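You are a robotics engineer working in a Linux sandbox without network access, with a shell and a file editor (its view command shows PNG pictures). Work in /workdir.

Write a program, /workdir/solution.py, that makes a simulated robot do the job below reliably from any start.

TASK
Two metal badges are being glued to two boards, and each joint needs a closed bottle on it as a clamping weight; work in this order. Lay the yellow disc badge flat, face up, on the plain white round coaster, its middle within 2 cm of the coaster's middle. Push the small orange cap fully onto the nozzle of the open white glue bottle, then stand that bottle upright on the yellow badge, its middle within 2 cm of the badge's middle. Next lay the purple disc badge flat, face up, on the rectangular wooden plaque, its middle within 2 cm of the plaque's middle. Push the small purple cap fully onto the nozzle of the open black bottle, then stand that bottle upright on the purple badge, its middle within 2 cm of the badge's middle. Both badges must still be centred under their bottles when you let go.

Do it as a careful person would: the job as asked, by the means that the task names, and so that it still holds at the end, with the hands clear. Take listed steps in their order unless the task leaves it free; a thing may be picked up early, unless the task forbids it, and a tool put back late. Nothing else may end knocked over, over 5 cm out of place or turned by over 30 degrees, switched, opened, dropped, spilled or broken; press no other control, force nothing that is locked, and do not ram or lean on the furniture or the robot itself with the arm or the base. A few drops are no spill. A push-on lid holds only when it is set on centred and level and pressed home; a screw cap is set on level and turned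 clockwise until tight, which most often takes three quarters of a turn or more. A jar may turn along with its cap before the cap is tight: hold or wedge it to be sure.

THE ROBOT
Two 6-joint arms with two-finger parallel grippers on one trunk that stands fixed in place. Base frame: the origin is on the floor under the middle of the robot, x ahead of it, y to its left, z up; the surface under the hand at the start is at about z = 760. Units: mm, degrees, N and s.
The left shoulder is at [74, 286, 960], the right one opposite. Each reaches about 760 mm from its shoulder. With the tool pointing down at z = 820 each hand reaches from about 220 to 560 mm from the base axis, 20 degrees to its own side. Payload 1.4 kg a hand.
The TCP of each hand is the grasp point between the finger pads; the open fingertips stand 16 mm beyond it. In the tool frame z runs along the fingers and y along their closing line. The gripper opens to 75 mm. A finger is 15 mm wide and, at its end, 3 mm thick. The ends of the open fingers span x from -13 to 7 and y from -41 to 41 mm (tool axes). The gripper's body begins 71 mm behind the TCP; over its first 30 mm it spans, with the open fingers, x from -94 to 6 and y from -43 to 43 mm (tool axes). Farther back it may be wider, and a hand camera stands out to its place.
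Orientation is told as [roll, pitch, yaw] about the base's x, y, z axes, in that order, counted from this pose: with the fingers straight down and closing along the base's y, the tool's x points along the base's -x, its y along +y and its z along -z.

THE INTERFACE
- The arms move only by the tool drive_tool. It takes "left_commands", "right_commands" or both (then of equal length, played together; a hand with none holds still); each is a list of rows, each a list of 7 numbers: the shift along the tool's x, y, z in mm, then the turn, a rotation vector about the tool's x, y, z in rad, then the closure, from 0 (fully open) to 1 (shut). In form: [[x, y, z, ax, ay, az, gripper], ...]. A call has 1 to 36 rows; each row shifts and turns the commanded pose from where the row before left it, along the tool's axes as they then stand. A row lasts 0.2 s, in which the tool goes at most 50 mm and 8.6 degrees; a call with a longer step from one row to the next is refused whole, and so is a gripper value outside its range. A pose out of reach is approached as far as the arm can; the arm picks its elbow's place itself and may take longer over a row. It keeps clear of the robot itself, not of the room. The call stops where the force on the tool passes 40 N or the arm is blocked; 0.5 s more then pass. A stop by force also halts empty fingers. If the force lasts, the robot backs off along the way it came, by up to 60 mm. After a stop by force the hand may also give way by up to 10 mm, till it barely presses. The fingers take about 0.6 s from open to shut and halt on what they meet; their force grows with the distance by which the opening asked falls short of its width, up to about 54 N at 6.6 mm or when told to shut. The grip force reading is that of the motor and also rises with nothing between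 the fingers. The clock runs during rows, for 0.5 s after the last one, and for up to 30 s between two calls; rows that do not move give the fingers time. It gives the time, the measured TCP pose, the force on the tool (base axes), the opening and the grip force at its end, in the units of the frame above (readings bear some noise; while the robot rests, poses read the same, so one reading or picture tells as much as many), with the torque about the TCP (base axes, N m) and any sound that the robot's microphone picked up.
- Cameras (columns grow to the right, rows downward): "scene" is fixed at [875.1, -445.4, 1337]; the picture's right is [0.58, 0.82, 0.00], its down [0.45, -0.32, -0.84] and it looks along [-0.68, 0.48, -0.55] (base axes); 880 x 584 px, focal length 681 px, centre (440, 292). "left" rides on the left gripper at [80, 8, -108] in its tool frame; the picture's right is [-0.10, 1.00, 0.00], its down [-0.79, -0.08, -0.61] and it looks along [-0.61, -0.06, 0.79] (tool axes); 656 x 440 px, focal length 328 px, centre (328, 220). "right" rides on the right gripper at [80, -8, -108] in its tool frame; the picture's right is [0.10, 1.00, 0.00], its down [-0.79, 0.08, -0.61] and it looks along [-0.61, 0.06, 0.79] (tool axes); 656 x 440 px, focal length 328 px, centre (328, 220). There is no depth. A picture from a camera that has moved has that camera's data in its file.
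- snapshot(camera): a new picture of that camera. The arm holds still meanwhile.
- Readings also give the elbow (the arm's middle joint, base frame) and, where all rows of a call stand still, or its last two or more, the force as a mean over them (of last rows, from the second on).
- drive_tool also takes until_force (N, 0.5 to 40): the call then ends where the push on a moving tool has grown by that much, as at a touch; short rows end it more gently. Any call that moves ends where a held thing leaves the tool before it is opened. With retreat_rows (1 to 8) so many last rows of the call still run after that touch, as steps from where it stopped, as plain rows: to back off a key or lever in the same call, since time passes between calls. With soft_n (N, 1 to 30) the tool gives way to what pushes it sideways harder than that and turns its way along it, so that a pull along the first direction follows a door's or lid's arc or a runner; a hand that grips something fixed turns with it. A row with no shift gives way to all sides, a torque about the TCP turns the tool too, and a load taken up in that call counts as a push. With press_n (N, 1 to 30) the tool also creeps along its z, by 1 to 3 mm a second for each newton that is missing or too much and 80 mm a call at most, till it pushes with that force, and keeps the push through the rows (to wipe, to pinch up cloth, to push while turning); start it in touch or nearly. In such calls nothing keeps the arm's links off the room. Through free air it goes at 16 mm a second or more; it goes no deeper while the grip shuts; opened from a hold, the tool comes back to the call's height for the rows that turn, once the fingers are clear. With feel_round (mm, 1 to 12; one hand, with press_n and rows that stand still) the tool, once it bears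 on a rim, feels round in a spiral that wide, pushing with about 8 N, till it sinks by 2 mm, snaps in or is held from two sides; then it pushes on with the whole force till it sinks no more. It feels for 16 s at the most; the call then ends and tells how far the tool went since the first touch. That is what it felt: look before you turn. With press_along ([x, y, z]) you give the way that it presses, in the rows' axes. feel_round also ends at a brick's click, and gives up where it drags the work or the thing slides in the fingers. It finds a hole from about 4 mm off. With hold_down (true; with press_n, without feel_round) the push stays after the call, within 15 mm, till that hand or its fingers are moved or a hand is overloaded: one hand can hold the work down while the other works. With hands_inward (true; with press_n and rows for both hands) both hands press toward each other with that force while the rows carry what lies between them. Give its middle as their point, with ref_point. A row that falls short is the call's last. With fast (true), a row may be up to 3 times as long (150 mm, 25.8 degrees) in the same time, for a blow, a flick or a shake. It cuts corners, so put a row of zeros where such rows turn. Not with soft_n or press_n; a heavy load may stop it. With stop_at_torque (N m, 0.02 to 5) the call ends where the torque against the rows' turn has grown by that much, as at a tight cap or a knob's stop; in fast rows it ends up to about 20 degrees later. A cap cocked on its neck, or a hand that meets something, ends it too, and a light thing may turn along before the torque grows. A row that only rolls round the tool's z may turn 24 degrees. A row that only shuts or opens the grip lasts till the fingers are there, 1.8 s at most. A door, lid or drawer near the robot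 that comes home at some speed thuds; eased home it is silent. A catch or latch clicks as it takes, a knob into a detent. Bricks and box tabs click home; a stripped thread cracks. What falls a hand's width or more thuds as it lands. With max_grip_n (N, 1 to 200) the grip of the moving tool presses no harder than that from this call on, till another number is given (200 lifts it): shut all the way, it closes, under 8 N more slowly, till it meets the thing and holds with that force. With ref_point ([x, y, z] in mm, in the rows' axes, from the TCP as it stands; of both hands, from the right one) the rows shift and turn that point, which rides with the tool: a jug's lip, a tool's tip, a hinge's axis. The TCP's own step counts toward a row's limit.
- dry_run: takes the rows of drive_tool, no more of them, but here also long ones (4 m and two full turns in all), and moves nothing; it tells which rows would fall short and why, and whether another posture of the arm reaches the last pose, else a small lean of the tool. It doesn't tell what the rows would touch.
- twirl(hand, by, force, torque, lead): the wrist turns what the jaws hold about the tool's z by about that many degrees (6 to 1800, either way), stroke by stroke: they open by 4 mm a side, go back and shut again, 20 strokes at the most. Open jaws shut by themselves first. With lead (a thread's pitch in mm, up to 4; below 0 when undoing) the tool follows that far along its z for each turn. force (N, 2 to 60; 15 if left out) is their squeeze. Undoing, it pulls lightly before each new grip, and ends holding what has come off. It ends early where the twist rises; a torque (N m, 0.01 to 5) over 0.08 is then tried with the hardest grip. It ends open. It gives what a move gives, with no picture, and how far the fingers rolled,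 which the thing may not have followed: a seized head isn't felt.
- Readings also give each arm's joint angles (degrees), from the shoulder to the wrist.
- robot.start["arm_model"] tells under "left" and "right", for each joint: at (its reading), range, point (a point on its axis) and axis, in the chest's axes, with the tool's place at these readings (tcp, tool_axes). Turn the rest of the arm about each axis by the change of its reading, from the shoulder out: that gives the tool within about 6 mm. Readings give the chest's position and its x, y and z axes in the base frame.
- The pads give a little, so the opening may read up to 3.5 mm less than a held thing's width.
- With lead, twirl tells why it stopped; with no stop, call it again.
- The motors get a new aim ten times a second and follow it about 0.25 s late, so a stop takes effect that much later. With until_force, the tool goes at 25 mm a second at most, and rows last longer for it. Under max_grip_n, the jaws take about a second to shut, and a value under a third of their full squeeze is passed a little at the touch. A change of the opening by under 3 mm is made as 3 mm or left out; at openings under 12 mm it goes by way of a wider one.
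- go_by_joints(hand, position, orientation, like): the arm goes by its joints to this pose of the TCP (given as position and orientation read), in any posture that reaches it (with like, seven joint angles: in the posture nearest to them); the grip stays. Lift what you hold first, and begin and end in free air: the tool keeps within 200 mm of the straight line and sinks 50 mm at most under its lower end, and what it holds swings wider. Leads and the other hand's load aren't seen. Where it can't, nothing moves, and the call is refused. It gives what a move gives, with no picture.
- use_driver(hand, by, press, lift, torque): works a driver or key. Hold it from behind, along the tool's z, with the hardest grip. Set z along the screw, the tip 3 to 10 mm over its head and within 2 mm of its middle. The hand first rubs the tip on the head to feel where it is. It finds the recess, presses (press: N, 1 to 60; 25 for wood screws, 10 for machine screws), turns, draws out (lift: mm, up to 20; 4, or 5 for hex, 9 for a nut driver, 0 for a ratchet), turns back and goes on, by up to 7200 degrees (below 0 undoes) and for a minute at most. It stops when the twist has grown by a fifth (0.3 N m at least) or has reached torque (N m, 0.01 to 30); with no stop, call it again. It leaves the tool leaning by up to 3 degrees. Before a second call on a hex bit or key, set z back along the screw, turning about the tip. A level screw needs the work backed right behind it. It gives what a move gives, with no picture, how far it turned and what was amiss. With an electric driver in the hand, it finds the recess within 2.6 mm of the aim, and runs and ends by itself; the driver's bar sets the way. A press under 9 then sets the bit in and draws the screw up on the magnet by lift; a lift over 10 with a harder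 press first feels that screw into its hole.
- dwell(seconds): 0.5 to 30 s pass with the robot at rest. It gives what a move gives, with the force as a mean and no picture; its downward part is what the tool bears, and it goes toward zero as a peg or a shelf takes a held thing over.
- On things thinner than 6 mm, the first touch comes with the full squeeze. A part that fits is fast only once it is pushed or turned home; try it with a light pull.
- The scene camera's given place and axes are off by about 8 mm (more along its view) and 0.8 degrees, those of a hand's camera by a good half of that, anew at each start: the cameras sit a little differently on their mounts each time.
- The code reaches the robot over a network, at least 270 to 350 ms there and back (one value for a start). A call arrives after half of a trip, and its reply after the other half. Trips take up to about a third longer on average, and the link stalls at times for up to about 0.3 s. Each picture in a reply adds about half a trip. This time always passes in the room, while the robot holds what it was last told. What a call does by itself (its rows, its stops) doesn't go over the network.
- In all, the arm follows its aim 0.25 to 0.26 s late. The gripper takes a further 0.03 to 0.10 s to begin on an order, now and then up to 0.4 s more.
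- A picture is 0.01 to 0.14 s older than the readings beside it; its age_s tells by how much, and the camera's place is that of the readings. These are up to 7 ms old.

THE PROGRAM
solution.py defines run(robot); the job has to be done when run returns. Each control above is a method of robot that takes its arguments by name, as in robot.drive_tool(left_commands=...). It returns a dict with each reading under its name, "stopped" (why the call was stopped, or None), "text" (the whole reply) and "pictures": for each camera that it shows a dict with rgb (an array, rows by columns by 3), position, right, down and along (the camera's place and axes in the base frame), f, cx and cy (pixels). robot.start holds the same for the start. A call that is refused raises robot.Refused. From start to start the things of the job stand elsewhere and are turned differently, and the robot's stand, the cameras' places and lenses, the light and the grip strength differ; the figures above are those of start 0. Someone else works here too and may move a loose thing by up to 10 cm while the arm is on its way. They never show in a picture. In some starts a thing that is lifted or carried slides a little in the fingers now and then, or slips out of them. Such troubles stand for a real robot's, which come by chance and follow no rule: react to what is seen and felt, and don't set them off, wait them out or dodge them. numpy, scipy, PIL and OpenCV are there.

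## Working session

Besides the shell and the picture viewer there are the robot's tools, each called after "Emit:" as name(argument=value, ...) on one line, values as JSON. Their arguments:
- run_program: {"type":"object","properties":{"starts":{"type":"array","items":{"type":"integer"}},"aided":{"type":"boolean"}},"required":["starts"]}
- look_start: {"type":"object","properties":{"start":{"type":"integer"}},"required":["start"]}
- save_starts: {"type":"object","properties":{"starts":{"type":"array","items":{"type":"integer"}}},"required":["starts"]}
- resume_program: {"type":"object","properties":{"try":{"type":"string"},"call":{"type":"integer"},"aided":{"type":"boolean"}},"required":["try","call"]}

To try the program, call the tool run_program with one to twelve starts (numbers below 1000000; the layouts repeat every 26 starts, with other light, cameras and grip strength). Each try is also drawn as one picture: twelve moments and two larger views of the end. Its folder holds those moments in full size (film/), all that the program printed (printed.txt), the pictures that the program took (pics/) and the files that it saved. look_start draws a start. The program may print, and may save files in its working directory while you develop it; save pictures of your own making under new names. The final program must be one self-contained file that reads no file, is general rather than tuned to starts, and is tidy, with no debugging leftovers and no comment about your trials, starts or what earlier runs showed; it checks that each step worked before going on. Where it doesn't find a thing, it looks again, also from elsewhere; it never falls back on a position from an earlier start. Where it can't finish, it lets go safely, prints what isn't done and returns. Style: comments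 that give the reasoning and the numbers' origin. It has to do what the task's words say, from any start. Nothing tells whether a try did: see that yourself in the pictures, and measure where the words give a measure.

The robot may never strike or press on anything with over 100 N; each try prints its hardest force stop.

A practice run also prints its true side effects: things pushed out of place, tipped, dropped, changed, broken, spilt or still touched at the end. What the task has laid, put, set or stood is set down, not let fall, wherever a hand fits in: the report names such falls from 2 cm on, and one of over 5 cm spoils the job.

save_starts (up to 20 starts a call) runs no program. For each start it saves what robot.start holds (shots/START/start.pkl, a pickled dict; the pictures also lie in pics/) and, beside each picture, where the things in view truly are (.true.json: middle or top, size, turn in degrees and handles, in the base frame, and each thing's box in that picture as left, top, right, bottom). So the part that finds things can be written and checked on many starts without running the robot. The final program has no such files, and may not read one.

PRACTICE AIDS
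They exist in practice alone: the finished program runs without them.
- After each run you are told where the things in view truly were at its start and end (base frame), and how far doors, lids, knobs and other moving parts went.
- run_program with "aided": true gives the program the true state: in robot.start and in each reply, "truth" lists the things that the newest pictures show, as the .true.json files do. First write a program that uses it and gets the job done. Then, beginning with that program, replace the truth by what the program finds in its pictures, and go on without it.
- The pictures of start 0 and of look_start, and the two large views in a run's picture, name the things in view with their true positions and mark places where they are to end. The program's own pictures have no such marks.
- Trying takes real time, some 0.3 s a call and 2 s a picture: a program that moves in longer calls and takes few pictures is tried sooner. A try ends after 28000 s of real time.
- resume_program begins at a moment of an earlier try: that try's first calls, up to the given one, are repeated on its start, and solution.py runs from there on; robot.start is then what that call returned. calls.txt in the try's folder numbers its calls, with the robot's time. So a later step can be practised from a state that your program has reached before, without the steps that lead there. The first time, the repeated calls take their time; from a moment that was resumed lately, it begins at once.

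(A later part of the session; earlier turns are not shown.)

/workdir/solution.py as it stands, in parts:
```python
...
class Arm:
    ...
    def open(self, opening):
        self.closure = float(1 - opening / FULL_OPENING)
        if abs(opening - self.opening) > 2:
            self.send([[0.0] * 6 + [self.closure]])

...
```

View /workdir/pics/v.png

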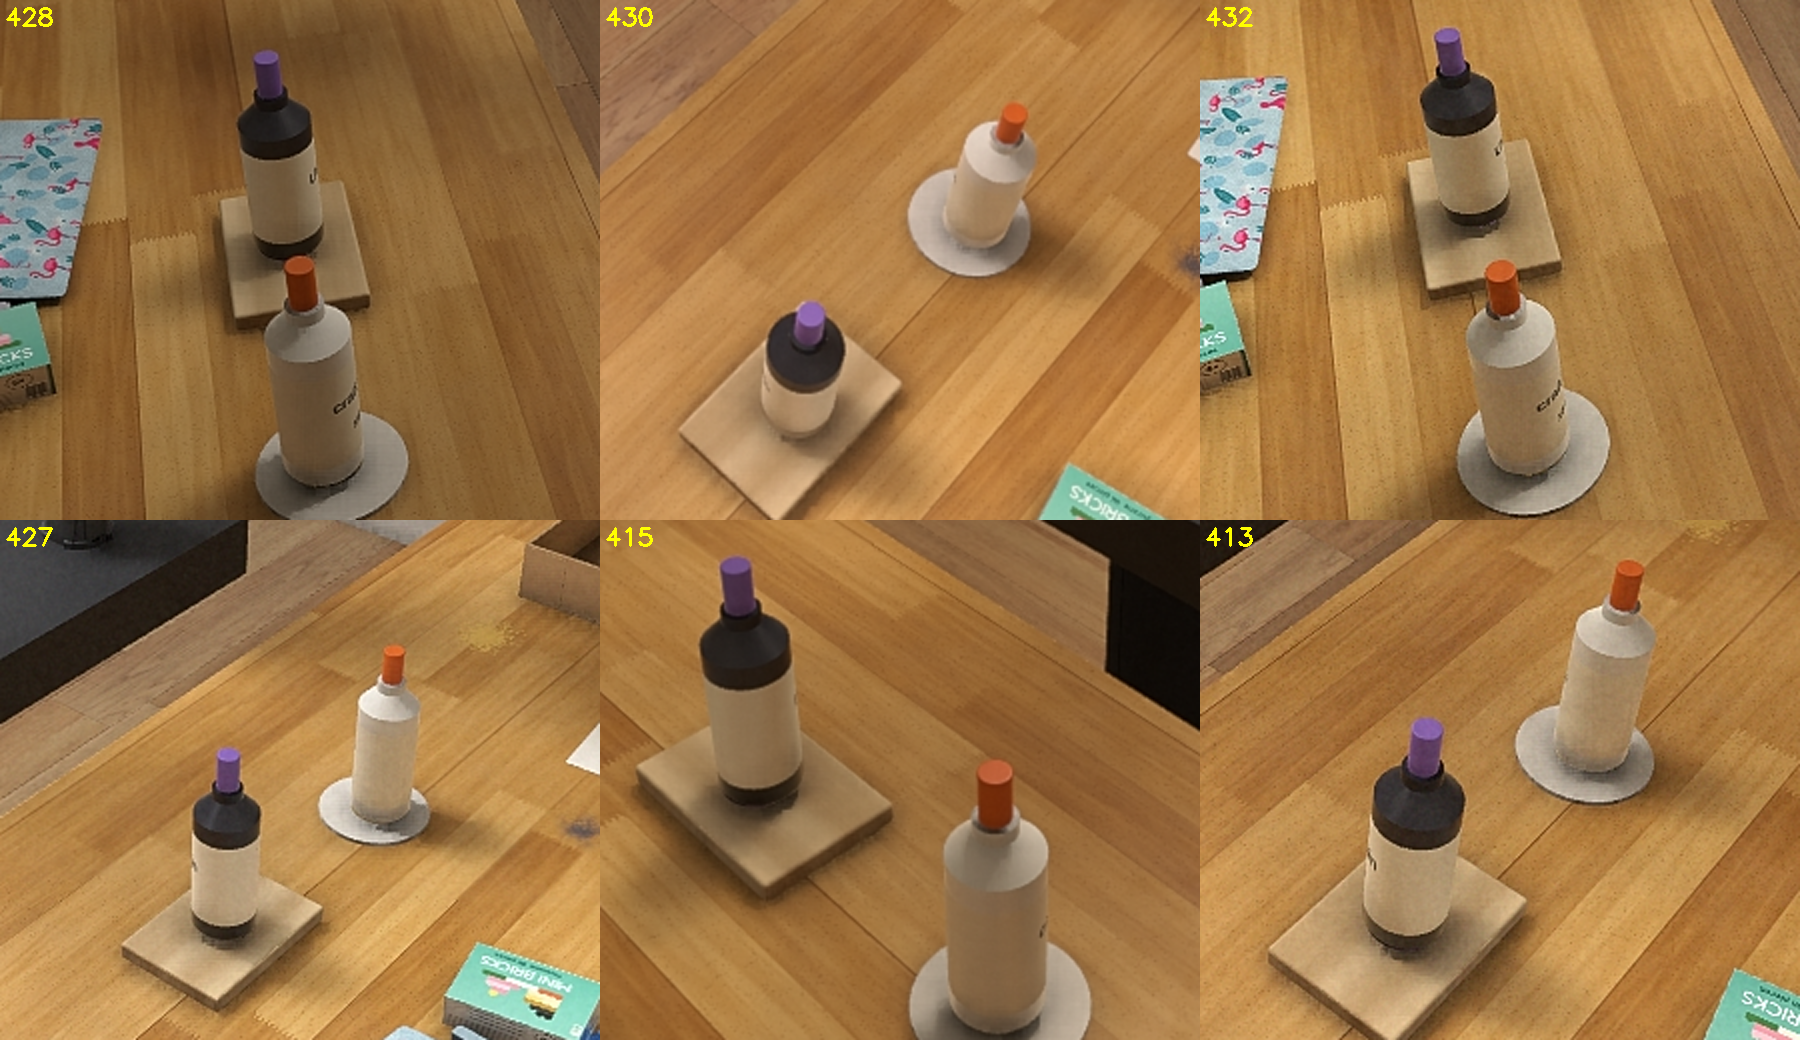

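Emit:
run_program(starts=[1517,8842,19073,66120,90457,143391,250768,377204,469015,588932,703346,912680])

```text
start 1517: the program ran to its end; ended at 252 s after 167 calls; force stops 0; side effects: none; picture: runs/042_start1517/film.png
truly, at the start (base frame, mm): badge blank middle [360.0, 170.0, 763.0], turned -90.0 degrees; blank coaster middle [450.0, 130.0, 762.0], turned -90.0 degrees; glue bottle middle [450.0, 250.0, 832.0], turned -90.0 degrees; badge blank middle [350.0, -120.0, 763.0], turned -90.0 degrees; wooden plaque middle [450.0, -70.0, 767.0], turned -90.0 degrees; resin bottle middle [450.0, -210.0, 832.0], turned -90.0 degrees; resin bottle cap middle [350.0, 70.0, 773.0], turned -90.0 degrees; glue bottle cap middle [350.0, -10.0, 773.0], turned -90.0 degrees; flamingo pencil pouch flap middle [640.0, -178.0, 773.0], turned to -0.0 degrees (shut 0.0, open 40.0); order card middle [570.0, 360.0, 760.0], turned -86.0 degrees; toy brick box middle [659.0, -2.0, 775.0], turned -170.0 degrees
truly, at the end (base frame, mm): badge blank middle [449.0, 129.0, 767.0], turned -90.0 degrees; blank coaster middle [450.0, 130.0, 762.0], turned -90.0 degrees; glue bottle middle [450.0, 128.0, 842.0], turned -107.0 degrees; badge blank middle [451.0, -70.0, 777.0], turned -92.0 degrees; wooden plaque middle [450.0, -70.0, 767.0], turned -90.0 degrees; resin bottle middle [452.0, -69.0, 852.0], turned -69.0 degrees; glue bottle cap middle [450.0, 128.0, 905.0], turned -73.0 degrees; resin bottle cap middle [452.0, -68.0, 916.0], turned -96.0 degrees; order card middle [570.0, 360.0, 760.0], turned -86.0 degrees
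truly, parts that move: flamingo pencil pouch flap turns from 0 (shut) to 40 (open) degrees: -0 at the start, -0 to -0 on the way, -0 at the end; flamingo pencil pouch zip slider slides from 0 (shut) to 209 (open) mm: 0 at the start, 0 to 0 on the way, 0 at the end; mailer lid turns from 0 (shut) to 115 (open) degrees: 105 at the start, 105 to 105 on the way, 105 at the end
Bringing the yellow badge to the coaster.
Bringing the orange cap to the white bottle.
Bringing the white bottle to the yellow badge.
Bringing the purple badge to the plaque.
Bringing the purple cap to the black bottle.
Bringing the black bottle to the purple badge.
Setback: the black bottle has slid in the fingers.
Bringing the black bottle to the purple badge.
Done: both badges are centred on their boards, each under its closed bottle.

start 8842: the program ran to its end; ended at 233 s after 146 calls; force stops 0; side effects: none; picture: runs/042_start8842/film.png
truly, at the start (base frame, mm): badge blank middle [410.0, 170.0, 763.0], turned -90.0 degrees; blank coaster middle [500.0, 130.0, 762.0], turned -90.0 degrees; glue bottle middle [500.0, 250.0, 832.0], turned -90.0 degrees; badge blank middle [400.0, -120.0, 763.0], turned -90.0 degrees; wooden plaque middle [500.0, -70.0, 767.0], turned -90.0 degrees; resin bottle middle [500.0, -210.0, 832.0], turned -90.0 degrees; glue bottle cap middle [400.0, -10.0, 773.0], turned -90.0 degrees; resin bottle cap middle [400.0, 70.0, 773.0], turned -90.0 degrees; mailer box middle [500.0, 630.0, 790.0], turned -90.0 degrees; mailer lid middle [608.0, 630.0, 913.0], turned to 105.0 degrees (shut 0.0, open 115.0)
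truly, at the end (base frame, mm): badge blank middle [501.0, 129.0, 767.0], turned -90.0 degrees; blank coaster middle [500.0, 130.0, 762.0], turned -90.0 degrees; glue bottle middle [503.0, 128.0, 842.0], turned -105.0 degrees; wooden plaque middle [500.0, -70.0, 767.0], turned -90.0 degrees; resin bottle middle [503.0, -70.0, 852.0], turned -74.0 degrees; glue bottle cap middle [503.0, 128.0, 905.0], turned -69.0 degrees; resin bottle cap middle [503.0, -69.0, 916.0], turned -98.0 degrees; order card middle [620.0, 360.0, 760.0], turned -86.0 degrees
truly, parts that move: mailer lid turns from 0 (shut) to 115 (open) degrees: 105 at the start, 105 to 105 on the way, 105 at the end; flamingo pencil pouch zip slider slides from 0 (shut) to 209 (open) mm: 0 at the start, 0 to 0 on the way, 0 at the end; flamingo pencil pouch flap turns from 0 (shut) to 40 (open) degrees: -0 at the start, -0 to -0 on the way, -0 at the end
Bringing the yellow badge to the coaster.
Bringing the orange cap to the white bottle.
Bringing the white bottle to the yellow badge.
Bringing the purple badge to the plaque.
Bringing the purple cap to the black bottle.
Bringing the black bottle to the purple badge.
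Done: both badges are centred on their boards, each under its closed bottle.

start 19073: the program ran to its end; ended at 243 s after 147 calls; force stops 0; side effects: none; picture: runs/042_start19073/film.png
truly, at the start (base frame, mm): badge blank middle [410.0, 170.0, 763.0], turned -90.0 degrees; blank coaster middle [500.0, 130.0, 762.0], turned -90.0 degrees; glue bottle middle [500.0, 250.0, 832.0], turned -90.0 degrees; badge blank middle [400.0, -120.0, 763.0], turned -90.0 degrees; wooden plaque middle [500.0, -70.0, 767.0], turned -90.0 degrees; resin bottle middle [500.0, -210.0, 832.0], turned -90.0 degrees; glue bottle cap middle [400.0, -10.0, 773.0], turned -90.0 degrees; resin bottle cap middle [400.0, 70.0, 773.0], turned -90.0 degrees; mailer box middle [500.0, 630.0, 790.0], turned -90.0 degrees; mailer lid middle [608.0, 630.0, 913.0], turned to 105.0 degrees (shut 0.0, open 115.0)
truly, at the end (base frame, mm): badge blank middle [501.0, 131.0, 767.0], turned -90.0 degrees; blank coaster middle [500.0, 130.0, 762.0], turned -90.0 degrees; glue bottle middle [501.0, 131.0, 842.0], turned -104.0 degrees; badge blank middle [501.0, -70.0, 777.0], turned -91.0 degrees; wooden plaque middle [500.0, -70.0, 767.0], turned -90.0 degrees; resin bottle middle [500.0, -69.0, 852.0], turned -74.0 degrees; glue bottle cap middle [501.0, 131.0, 905.0], turned -68.0 degrees; mailer box middle [500.0, 630.0, 790.0], turned -90.0 degrees; mailer lid middle [608.0, 630.0, 913.0], turned to 105.0 degrees (shut 0.0, open 115.0); resin bottle cap middle [500.0, -69.0, 916.0], turned -97.0 degrees; order card middle [620.0, 360.0, 760.0], turned -86.0 degrees
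truly, parts that move: mailer lid turns from 0 (shut) to 115 (open) degrees: 105 at the start, 105 to 105 on the way, 105 at the end; flamingo pencil pouch zip slider slides from 0 (shut) to 209 (open) mm: 0 at the start, 0 to 0 on the way, 0 at the end; flamingo pencil pouch flap turns from 0 (shut) to 40 (open) degrees: -0 at the start, -0 to -0 on the way, -0 at the end
Bringing the yellow badge to the coaster.
Bringing the orange cap to the white bottle.
Bringing the white bottle to the yellow badge.
Bringing the purple badge to the plaque.
Bringing the purple cap to the black bottle.
Bringing the black bottle to the purple badge.
Done: both badges are centred on their boards, each under its closed bottle.

start 66120: the program ran to its end; ended at 229 s after 146 calls; force stops 0; side effects: none; picture: runs/042_start66120/film.png
truly, at the start (base frame, mm): badge blank middle [410.0, 170.0, 763.0], turned -90.0 degrees; blank coaster middle [500.0, 130.0, 762.0], turned -90.0 degrees; glue bottle middle [500.0, 250.0, 832.0], turned -90.0 degrees; badge blank middle [400.0, -120.0, 763.0], turned -90.0 degrees; wooden plaque middle [500.0, -70.0, 767.0], turned -90.0 degrees; resin bottle middle [500.0, -210.0, 832.0], turned -90.0 degrees; resin bottle cap middle [400.0, 70.0, 773.0], turned -90.0 degrees; glue bottle cap middle [400.0, -10.0, 773.0], turned -90.0 degrees
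truly, at the end (base frame, mm): badge blank middle [501.0, 129.0, 767.0], turned -91.0 degrees; blank coaster middle [500.0, 130.0, 762.0], turned -90.0 degrees; glue bottle middle [503.0, 128.0, 842.0], turned -103.0 degrees; badge blank middle [500.0, -70.0, 777.0], turned -90.0 degrees; wooden plaque middle [500.0, -70.0, 767.0], turned -90.0 degrees; resin bottle middle [500.0, -70.0, 852.0], turned -73.0 degrees; glue bottle cap middle [503.0, 128.0, 905.0], turned -71.0 degrees; mailer box middle [500.0, 630.0, 790.0], turned -90.0 degrees; mailer lid middle [608.0, 630.0, 913.0], turned to 105.0 degrees (shut 0.0, open 115.0); resin bottle cap middle [500.0, -69.0, 916.0], turned -96.0 degrees; order card middle [620.0, 360.0, 760.0], turned -86.0 degrees
truly, parts that move: flamingo pencil pouch zip slider slides from 0 (shut) to 209 (open) mm: 0 at the start, 0 to 0 on the way, 0 at the end; flamingo pencil pouch flap turns from 0 (shut) to 40 (open) degrees: -0 at the start, -0 to -0 on the way, -0 at the end; mailer lid turns from 0 (shut) to 115 (open) degrees: 105 at the start, 105 to 105 on the way, 105 at the end
Bringing the yellow badge to the coaster.
Bringing the orange cap to the white bottle.
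Bringing the white bottle to the yellow badge.
Bringing the purple badge to the plaque.
Bringing the purple cap to the black bottle.
Bringing the black bottle to the purple badge.
Done: both badges are centred on their boards, each under its closed bottle.

start 90457: the program ran to its end; ended at 233 s after 148 calls; force stops 0; side effects: none; picture: runs/042_start90457/film.png
truly, at the start (base frame, mm): badge blank middle [360.0, 220.0, 763.0], turned -90.0 degrees; blank coaster middle [450.0, 180.0, 762.0], turned -90.0 degrees; glue bottle middle [450.0, 300.0, 832.0], turned -90.0 degrees; badge blank middle [350.0, -70.0, 763.0], turned -90.0 degrees; wooden plaque middle [450.0, -20.0, 767.0], turned -90.0 degrees; resin bottle middle [450.0, -160.0, 832.0], turned -90.0 degrees; glue bottle cap middle [350.0, 40.0, 773.0], turned -90.0 degrees; resin bottle cap middle [350.0, 120.0, 773.0], turned -90.0 degrees; order card middle [570.0, 410.0, 760.0], turned -86.0 degrees; flamingo pencil pouch flap middle [640.0, -128.0, 773.0], turned to -0.0 degrees (shut 0.0, open 40.0)
truly, at the end (base frame, mm): badge blank middle [450.0, 179.0, 767.0], turned -80.0 degrees; blank coaster middle [450.0, 180.0, 762.0], turned -90.0 degrees; glue bottle middle [451.0, 178.0, 842.0], turned -107.0 degrees; wooden plaque middle [450.0, -20.0, 767.0], turned -90.0 degrees; resin bottle middle [451.0, -20.0, 852.0], turned -74.0 degrees; glue bottle cap middle [451.0, 178.0, 905.0], turned -65.0 degrees; order card middle [570.0, 410.0, 760.0], turned -86.0 degrees; mailer lid middle [558.0, 680.0, 913.0], turned to 105.0 degrees (shut 0.0, open 115.0); mailer box middle [450.0, 680.0, 790.0], turned -90.0 degrees; resin bottle cap middle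 [452.0, -20.0, 916.0], turned -97.0 degrees; eraser middle [620.0, 550.0, 766.0], turned -70.0 degrees
truly, parts that move: flamingo pencil pouch flap turns from 0 (shut) to 40 (open) degrees: -0 at the start, -0 to -0 on the way, -0 at the end; flamingo pencil pouch zip slider slides from 0 (shut) to 209 (open) mm: 0 at the start, 0 to 0 on the way, 0 at the end; mailer lid turns from 0 (shut) to 115 (open) degrees: 105 at the start, 105 to 105 on the way, 105 at the end
Bringing the yellow badge to the coaster.
Bringing the orange cap to the white bottle.
Bringing the white bottle to the yellow badge.
Bringing the purple badge to the plaque.
Bringing the purple cap to the black bottle.
Bringing the black bottle to the purple badge.
Done: both badges are centred on their boards, each under its closed bottle.

start 143391: the program ran to its end; ended at 249 s after 147 calls; force stops 0; side effects: none; picture: runs/042_start143391/film.png
truly, at the start (base frame, mm): badge blank middle [460.0, 170.0, 763.0], turned -90.0 degrees; blank coaster middle [550.0, 130.0, 762.0], turned -90.0 degrees; glue bottle middle [550.0, 250.0, 832.0], turned -90.0 degrees; badge blank middle [450.0, -120.0, 763.0], turned -90.0 degrees; wooden plaque middle [550.0, -70.0, 767.0], turned -90.0 degrees; resin bottle middle [550.0, -210.0, 832.0], turned -90.0 degrees; glue bottle cap middle [450.0, -10.0, 773.0], turned -90.0 degrees; resin bottle cap middle [450.0, 70.0, 773.0], turned -90.0 degrees; mailer box middle [550.0, 630.0, 790.0], turned -90.0 degrees; mailer lid middle [658.0, 630.0, 913.0], turned to 105.0 degrees (shut 0.0, open 115.0)
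truly, at the end (base frame, mm): badge blank middle [551.0, 130.0, 767.0], turned -100.0 degrees; blank coaster middle [550.0, 130.0, 762.0], turned -90.0 degrees; glue bottle middle [551.0, 129.0, 842.0], turned -102.0 degrees; badge blank middle [549.0, -70.0, 777.0], turned -90.0 degrees; wooden plaque middle [550.0, -70.0, 767.0], turned -90.0 degrees; resin bottle middle [549.0, -69.0, 852.0], turned -75.0 degrees; glue bottle cap middle [551.0, 129.0, 905.0], turned -70.0 degrees; resin bottle cap middle [549.0, -68.0, 916.0], turned -107.0 degrees
truly, parts that move: mailer lid turns from 0 (shut) to 115 (open) degrees: 105 at the start, 105 to 105 on the way, 105 at the end; flamingo pencil pouch zip slider slides from 0 (shut) to 209 (open) mm: 0 at the start, 0 to 0 on the way, 0 at the end; flamingo pencil pouch flap turns from 0 (shut) to 40 (open) degrees: -0 at the start, -0 to -0 on the way, -0 at the end
Bringing the yellow badge to the coaster.
Setback: the yellow badge has been moved.
Bringing the yellow badge to the coaster.
Bringing the orange cap to the white bottle.
Bringing the white bottle to the yellow badge.
Bringing the purple badge to the plaque.
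Bringing the purple cap to the black bottle.
Bringing the black bottle to the purple badge.
Done: both badges are centred on their boards, each under its closed bottle.

start 250768: the program ran to its end; ended at 229 s after 147 calls; force stops 0; side effects: none; picture: runs/042_start250768/film.png
truly, at the start (base frame, mm): badge blank middle [310.0, 120.0, 763.0], turned -90.0 degrees; blank coaster middle [400.0, 80.0, 762.0], turned -90.0 degrees; glue bottle middle [400.0, 200.0, 832.0], turned -90.0 degrees; badge blank middle [300.0, -170.0, 763.0], turned -90.0 degrees; wooden plaque middle [400.0, -120.0, 767.0], turned -90.0 degrees; resin bottle middle [400.0, -260.0, 832.0], turned -90.0 degrees; glue bottle cap middle [300.0, -60.0, 773.0], turned -90.0 degrees; resin bottle cap middle [300.0, 20.0, 773.0], turned -90.0 degrees; order card middle [520.0, 310.0, 760.0], turned -86.0 degrees; flamingo pencil pouch flap middle [590.0, -228.0, 773.0], turned to -0.0 degrees (shut 0.0, open 40.0); toy brick box middle [609.0, -52.0, 775.0], turned -170.0 degrees; square highlighter middle [631.0, -100.0, 767.0], turned 87.0 degrees; flamingo pencil pouch zip slider middle [646.0, -131.0, 785.0], slid to 0.0 (shut 0.0, open 209.0); square highlighter middle [640.0, -112.0, 767.0], turned 88.0 degrees; wrapped leopard purse middle [652.0, -162.0, 772.0], turned -90.0 degrees
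truly, at the end (base frame, mm): badge blank middle [400.0, 77.0, 767.0], turned -87.0 degrees; blank coaster middle [399.0, 78.0, 762.0], turned -90.0 degrees; glue bottle middle [401.0, 77.0, 842.0], turned -106.0 degrees; badge blank middle [400.0, -120.0, 777.0], turned -91.0 degrees; wooden plaque middle [400.0, -120.0, 767.0], turned -90.0 degrees; resin bottle middle [399.0, -119.0, 852.0], turned -69.0 degrees; mailer lid middle [508.0, 580.0, 913.0], turned to 105.0 degrees (shut 0.0, open 115.0); mailer box middle [400.0, 580.0, 790.0], turned -90.0 degrees; resin bottle cap middle [399.0, -119.0, 916.0], turned -103.0 degrees; order card middle [520.0, 310.0, 760.0], turned -86.0 degrees; glue bottle cap middle [401.0, 77.0, 905.0], turned -65.0 degrees; eraser middle [570.0, 450.0, 766.0], turned -70.0 degrees; flamingo pencil pouch flap middle [590.0, -228.0, 773.0], turned to -0.0 degrees (shut 0.0, open 40.0)
truly, parts that move: flamingo pencil pouch flap turns from 0 (shut) to 40 (open) degrees: -0 at the start, -0 to -0 on the way, -0 at the end; flamingo pencil pouch zip slider slides from 0 (shut) to 209 (open) mm: 0 at the start, 0 to 0 on the way, 0 at the end; mailer lid turns from 0 (shut) to 115 (open) degrees: 105 at the start, 105 to 105 on the way, 105 at the end
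Bringing the yellow badge to the coaster.
Bringing the orange cap to the white bottle.
Bringing the white bottle to the yellow badge.
Bringing the purple badge to the plaque.
Bringing the purple cap to the black bottle.
Bringing the black bottle to the purple badge.
Done: both badges are centred on their boards, each under its closed bottle.

start 377204: the program ran to its end; ended at 275 s after 157 calls; force stops 0; side effects: none; picture: runs/042_start377204/film.png
truly, at the start (base frame, mm): badge blank middle [360.0, 270.0, 763.0], turned -90.0 degrees; blank coaster middle [450.0, 230.0, 762.0], turned -90.0 degrees; glue bottle middle [450.0, 350.0, 832.0], turned -90.0 degrees; badge blank middle [350.0, -20.0, 763.0], turned -90.0 degrees; wooden plaque middle [450.0, 30.0, 767.0], turned -90.0 degrees; resin bottle middle [450.0, -110.0, 832.0], turned -90.0 degrees; resin bottle cap middle [350.0, 170.0, 773.0], turned -90.0 degrees; glue bottle cap middle [350.0, 90.0, 773.0], turned -90.0 degrees; flamingo pencil pouch flap middle [640.0, -78.0, 773.0], turned to -0.0 degrees (shut 0.0, open 40.0); gem painting kit middle [717.0, -139.0, 770.0], turned -90.0 degrees; mesh zip pouch flap middle [783.0, -278.0, 765.0], turned to -0.0 degrees (shut 0.0, open 40.0); mesh zip pouch middle [784.0, -276.0, 763.0], turned -90.0 degrees; order card middle [570.0, 460.0, 760.0], turned -86.0 degrees; satin pouch middle [761.0, -120.0, 762.0], turned -90.0 degrees; postal scale middle [610.0, -660.0, 769.0], turned -90.0 degrees; toy brick box middle [659.0, 98.0, 775.0], turned -170.0 degrees
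truly, at the end (base frame, mm): badge blank middle [450.0, 230.0, 767.0], turned -69.0 degrees; blank coaster middle [450.0, 230.0, 762.0], turned -90.0 degrees; glue bottle middle [452.0, 230.0, 842.0], turned -108.0 degrees; badge blank middle [449.0, 31.0, 777.0], turned -89.0 degrees; wooden plaque middle [450.0, 30.0, 767.0], turned -90.0 degrees; resin bottle middle [450.0, 32.0, 852.0], turned -79.0 degrees; glue bottle cap middle [452.0, 230.0, 905.0], turned -64.0 degrees; order card middle [570.0, 460.0, 760.0], turned -86.0 degrees; resin bottle cap middle [450.0, 32.0, 916.0], turned -110.0 degrees; mailer lid middle [558.0, 730.0, 913.0], turned to 105.0 degrees (shut 0.0, open 115.0); mailer box middle [450.0, 730.0, 790.0], turned -90.0 degrees
truly, parts that move: flamingo pencil pouch flap turns from 0 (shut) to 40 (open) degrees: -0 at the start, -0 to -0 on the way, -0 at the end; mesh zip pouch flap turns from 0 (shut) to 40 (open) degrees: -0 at the start, -0 to -0 on the way, -0 at the end; flamingo pencil pouch zip slider slides from 0 (shut) to 209 (open) mm: 0 at the start, 0 to 0 on the way, 0 at the end; mailer lid turns from 0 (shut) to 115 (open) degrees: 105 at the start, 105 to 105 on the way, 105 at the end
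Bringing the yellow badge to the coaster.
Bringing the orange cap to the white bottle.
Bringing the white bottle to the yellow badge.
Bringing the purple badge to the plaque.
Bringing the purple cap to the black bottle.
Bringing the black bottle to the purple badge.
Done: both badges are centred on their boards, each under its closed bottle.

start 469015: the program ran to its end; ended at 263 s after 158 calls; force stops 0; side effects: none; picture: runs/042_start469015/film.png
truly, at the start (base frame, mm): badge blank middle [460.0, 170.0, 763.0], turned -90.0 degrees; blank coaster middle [550.0, 130.0, 762.0], turned -90.0 degrees; glue bottle middle [550.0, 250.0, 832.0], turned -90.0 degrees; badge blank middle [450.0, -120.0, 763.0], turned -90.0 degrees; wooden plaque middle [550.0, -70.0, 767.0], turned -90.0 degrees; resin bottle middle [550.0, -210.0, 832.0], turned -90.0 degrees; glue bottle cap middle [450.0, -10.0, 773.0], turned -90.0 degrees; resin bottle cap middle [450.0, 70.0, 773.0], turned -90.0 degrees; mailer box middle [550.0, 630.0, 790.0], turned -90.0 degrees; mailer lid middle [658.0, 630.0, 913.0], turned to 105.0 degrees (shut 0.0, open 115.0)
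truly, at the end (base frame, mm): badge blank middle [550.0, 130.0, 767.0], turned -79.0 degrees; blank coaster middle [550.0, 130.0, 762.0], turned -90.0 degrees; glue bottle middle [549.0, 130.0, 842.0], turned -101.0 degrees; wooden plaque middle [550.0, -70.0, 767.0], turned -90.0 degrees; resin bottle middle [552.0, -70.0, 852.0], turned -75.0 degrees; glue bottle cap middle [549.0, 130.0, 905.0], turned -69.0 degrees; resin bottle cap middle [552.0, -70.0, 916.0], turned -106.0 degrees; mailer lid middle [658.0, 630.0, 913.0], turned to 105.0 degrees (shut 0.0, open 115.0)
truly, parts that move: mailer lid turns from 0 (shut) to 115 (open) degrees: 105 at the start, 105 to 105 on the way, 105 at the end; flamingo pencil pouch zip slider slides from 0 (shut) to 209 (open) mm: 0 at the start, 0 to 0 on the way, 0 at the end; flamingo pencil pouch flap turns from 0 (shut) to 40 (open) degrees: -0 at the start, -0 to -0 on the way, -0 at the end
Bringing the yellow badge to the coaster.
Bringing the orange cap to the white bottle.
Bringing the white bottle to the yellow badge.
Setback: the white bottle has slid in the fingers.
Setback: the white bottle has slipped out of the fingers.
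Bringing the white bottle to the yellow badge.
Bringing the purple badge to the plaque.
Bringing the purple cap to the black bottle.
Bringing the black bottle to the purple badge.
Done: both badges are centred on their boards, each under its closed bottle.

start 588932: the program ran to its end; ended at 237 s after 147 calls; force stops 0; side effects: none; picture: runs/042_start588932/film.png
truly, at the start (base frame, mm): badge blank middle [410.0, 220.0, 763.0], turned -90.0 degrees; blank coaster middle [500.0, 180.0, 762.0], turned -90.0 degrees; glue bottle middle [500.0, 300.0, 832.0], turned -90.0 degrees; badge blank middle [400.0, -70.0, 763.0], turned -90.0 degrees; wooden plaque middle [500.0, -20.0, 767.0], turned -90.0 degrees; resin bottle middle [500.0, -160.0, 832.0], turned -90.0 degrees; glue bottle cap middle [400.0, 40.0, 773.0], turned -90.0 degrees; resin bottle cap middle [400.0, 120.0, 773.0], turned -90.0 degrees; mailer box middle [500.0, 680.0, 790.0], turned -90.0 degrees; mailer lid middle [608.0, 680.0, 913.0], turned to 105.0 degrees (shut 0.0, open 115.0)
truly, at the end (base frame, mm): badge blank middle [501.0, 180.0, 767.0], turned -81.0 degrees; blank coaster middle [500.0, 180.0, 762.0], turned -90.0 degrees; glue bottle middle [504.0, 180.0, 842.0], turned -106.0 degrees; wooden plaque middle [500.0, -20.0, 767.0], turned -90.0 degrees; resin bottle middle [501.0, -20.0, 852.0], turned -75.0 degrees; glue bottle cap middle [504.0, 180.0, 905.0], turned -67.0 degrees; order card middle [620.0, 410.0, 760.0], turned -86.0 degrees
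truly, parts that move: mailer lid turns from 0 (shut) to 115 (open) degrees: 105 at the start, 105 to 105 on the way, 105 at the end; flamingo pencil pouch zip slider slides from 0 (shut) to 209 (open) mm: 0 at the start, 0 to 0 on the way, 0 at the end; flamingo pencil pouch flap turns from 0 (shut) to 40 (open) degrees: -0 at the start, -0 to -0 on the way, -0 at the end
Bringing the yellow badge to the coaster.
Bringing the orange cap to the white bottle.
Bringing the white bottle to the yellow badge.
Bringing the purple badge to the plaque.
Bringing the purple cap to the black bottle.
Bringing the black bottle to the purple badge.
Done: both badges are centred on their boards, each under its closed bottle.

start 703346: the program ran to its end; ended at 227 s after 142 calls; force stops 0; side effects: none; picture: runs/042_start703346/film.png
truly, at the start (base frame, mm): badge blank middle [360.0, 170.0, 763.0], turned -90.0 degrees; blank coaster middle [450.0, 130.0, 762.0], turned -90.0 degrees; glue bottle middle [450.0, 250.0, 832.0], turned -90.0 degrees; badge blank middle [350.0, -120.0, 763.0], turned -90.0 degrees; wooden plaque middle [450.0, -70.0, 767.0], turned -90.0 degrees; resin bottle middle [450.0, -210.0, 832.0], turned -90.0 degrees; resin bottle cap middle [350.0, 70.0, 773.0], turned -90.0 degrees; glue bottle cap middle [350.0, -10.0, 773.0], turned -90.0 degrees; order card middle [570.0, 360.0, 760.0], turned -86.0 degrees
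truly, at the end (base frame, mm): badge blank middle [450.0, 131.0, 767.0], turned -90.0 degrees; blank coaster middle [450.0, 130.0, 762.0], turned -90.0 degrees; glue bottle middle [451.0, 131.0, 842.0], turned -107.0 degrees; badge blank middle [449.0, -71.0, 777.0], turned -92.0 degrees; wooden plaque middle [450.0, -70.0, 767.0], turned -90.0 degrees; resin bottle middle [450.0, -71.0, 852.0], turned -73.0 degrees; glue bottle cap middle [451.0, 131.0, 905.0], turned -67.0 degrees; mailer lid middle [558.0, 630.0, 913.0], turned to 105.0 degrees (shut 0.0, open 115.0); mailer box middle [450.0, 630.0, 790.0], turned -90.0 degrees; order card middle [570.0, 360.0, 760.0], turned -86.0 degrees; resin bottle cap middle [450.0, -71.0, 916.0], turned -100.0 degrees; eraser middle [620.0, 500.0, 766.0], turned -70.0 degrees
truly, parts that move: flamingo pencil pouch zip slider slides from 0 (shut) to 209 (open) mm: 0 at the start, 0 to 0 on the way, 0 at the end; flamingo pencil pouch flap turns from 0 (shut) to 40 (open) degrees: -0 at the start, -0 to -0 on the way, -0 at the end; mailer lid turns from 0 (shut) to 115 (open) degrees: 105 at the start, 105 to 105 on the way, 105 at the end
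Bringing the yellow badge to the coaster.
Bringing the orange cap to the white bottle.
Bringing the white bottle to the yellow badge.
Bringing the purple badge to the plaque.
Bringing the purple cap to the black bottle.
Bringing the black bottle to the purple badge.
Done: both badges are centred on their boards, each under its closed bottle.

start 912680: the program ran to its end; ended at 261 s after 155 calls; force stops 0; side effects: none; picture: runs/042_start912680/film.png
truly, at the start (base frame, mm): badge blank middle [410.0, 170.0, 763.0], turned -90.0 degrees; blank coaster middle [500.0, 130.0, 762.0], turned -90.0 degrees; glue bottle middle [500.0, 250.0, 832.0], turned -90.0 degrees; badge blank middle [400.0, -120.0, 763.0], turned -90.0 degrees; wooden plaque middle [500.0, -70.0, 767.0], turned -90.0 degrees; resin bottle middle [500.0, -210.0, 832.0], turned -90.0 degrees; glue bottle cap middle [400.0, -10.0, 773.0], turned -90.0 degrees; resin bottle cap middle [400.0, 70.0, 773.0], turned -90.0 degrees; mailer box middle [500.0, 630.0, 790.0], turned -90.0 degrees; mailer lid middle [608.0, 630.0, 913.0], turned to 105.0 degrees (shut 0.0, open 115.0)
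truly, at the end (base frame, mm): badge blank middle [501.0, 129.0, 767.0], turned -90.0 degrees; blank coaster middle [500.0, 129.0, 762.0], turned -90.0 degrees; glue bottle middle [501.0, 128.0, 842.0], turned -105.0 degrees; badge blank middle [503.0, -69.0, 777.0], turned -99.0 degrees; wooden plaque middle [500.0, -70.0, 767.0], turned -90.0 degrees; resin bottle middle [504.0, -67.0, 852.0], turned -74.0 degrees; glue bottle cap middle [501.0, 127.0, 905.0], turned -70.0 degrees; mailer box middle [500.0, 630.0, 790.0], turned -90.0 degrees; mailer lid middle [608.0, 630.0, 913.0], turned to 105.0 degrees (shut 0.0, open 115.0); resin bottle cap middle [504.0, -67.0, 916.0], turned -97.0 degrees; order card middle [620.0, 360.0, 760.0], turned -86.0 degrees
truly, parts that move: mailer lid turns from 0 (shut) to 115 (open) degrees: 105 at the start, 105 to 105 on the way, 105 at the end; flamingo pencil pouch zip slider slides from 0 (shut) to 209 (open) mm: 0 at the start, 0 to 0 on the way, 0 at the end; flamingo pencil pouch flap turns from 0 (shut) to 40 (open) degrees: -0 at the start, -0 to -0 on the way, -0 at the end
Bringing the yellow badge to the coaster.
Bringing the orange cap to the white bottle.
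Bringing the white bottle to the yellow badge.
Bringing the purple badge to the plaque.
Setback: the purple badge has been moved.
Bringing the purple badge to the plaque.
Bringing the purple cap to the black bottle.
Bringing the black bottle to the purple badge.
Done: both badges are centred on their boards, each under its closed bottle.
```

```bash
cd /workdir; python3 - <<'EOF'
import glob,cv2,numpy as np,json
ims=[]
for s,c in ((588932,(500,80)),(469015,(550,30)),(8842,(500,30)),(90457,(450,80))):
    f=sorted(glob.glob(f'runs/042_start{s}/pics/*_scene.png'))[-1]; im=cv2.imread(f); j=json.load(open(f[:-4]+'.json'))
    g=lambda k:np.array(j[k],float)
    p=np.array([*c,830.])-g('position'); u=g('f')*(p@g('right'))/(p@g('along'))+g('cx'); v=g('f')*(p@g('down'))/(p@g('along'))+g('cy')
    pad=cv2.copyMakeBorder(im,200,200,200,200,0); u,v=int(u)+200,int(v)+200
    cr=cv2.resize(pad[v-140:v+140,u-150:u+150],None,fx=1.5,fy=1.5,interpolation=cv2.INTER_CUBIC); cv2.putText(cr,str(s),(5,25),0,0.8,(0,255,255),2); ims.append(cr)
cv2.imwrite('pics/v.png',np.hstack(ims))
EOF
cmp solution.py runs/042_start1517/solution.py && cmp solution.py runs/040_start413/solution.py && echo same; grep -n -i -E "[^._a-z]open\(|pickle|truth|import |trial|debug|todo|\brun [0-9]|start [0-9]" solution.py | cut -c1-140; grep -h Setback runs/04[012]_*/printed.txt | sort | uniq -c
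```

```text
same
9:from collections import namedtuple
10:from functools import partial
11:from itertools import islice, product
12:from types import SimpleNamespace
14:import cv2
15:import numpy as np
16:from scipy.spatial.transform import Rotation
1016:    def open(self, opening):
      2 Setback: the black bottle has slid in the fingers.
      1 Setback: the black bottle has slipped out of the fingers.
      2 Setback: the purple badge has been moved.
      2 Setback: the white bottle has slid in the fingers.
      1 Setback: the white bottle has slipped out of the fingers.
      4 Setback: the yellow badge has been moved.
```

View /workdir/pics/v.png

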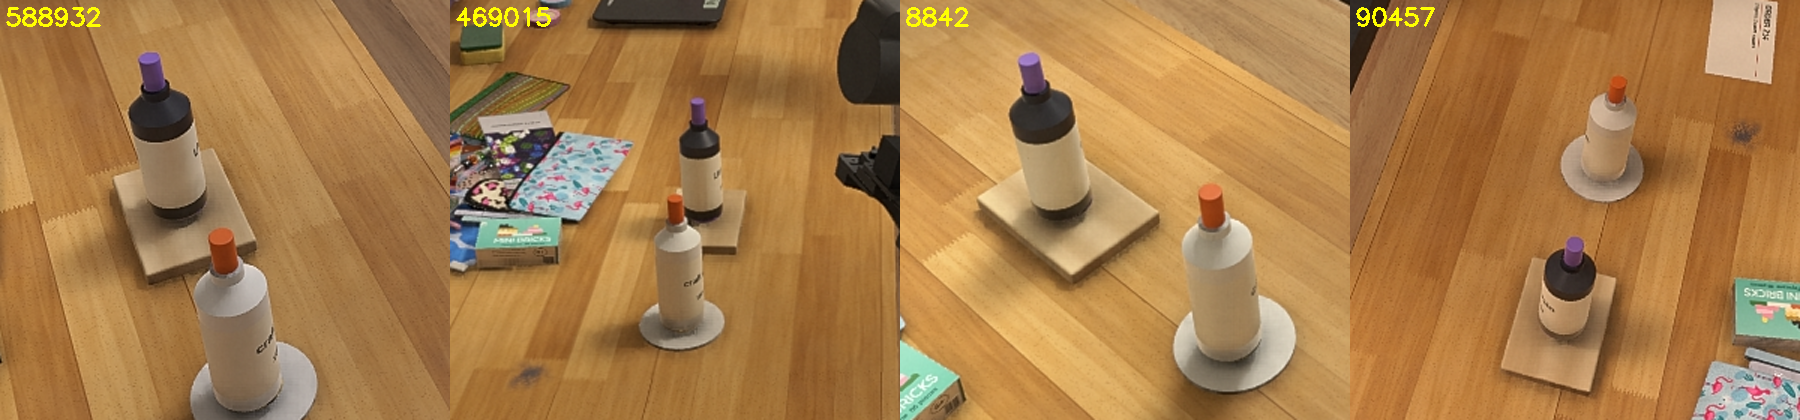

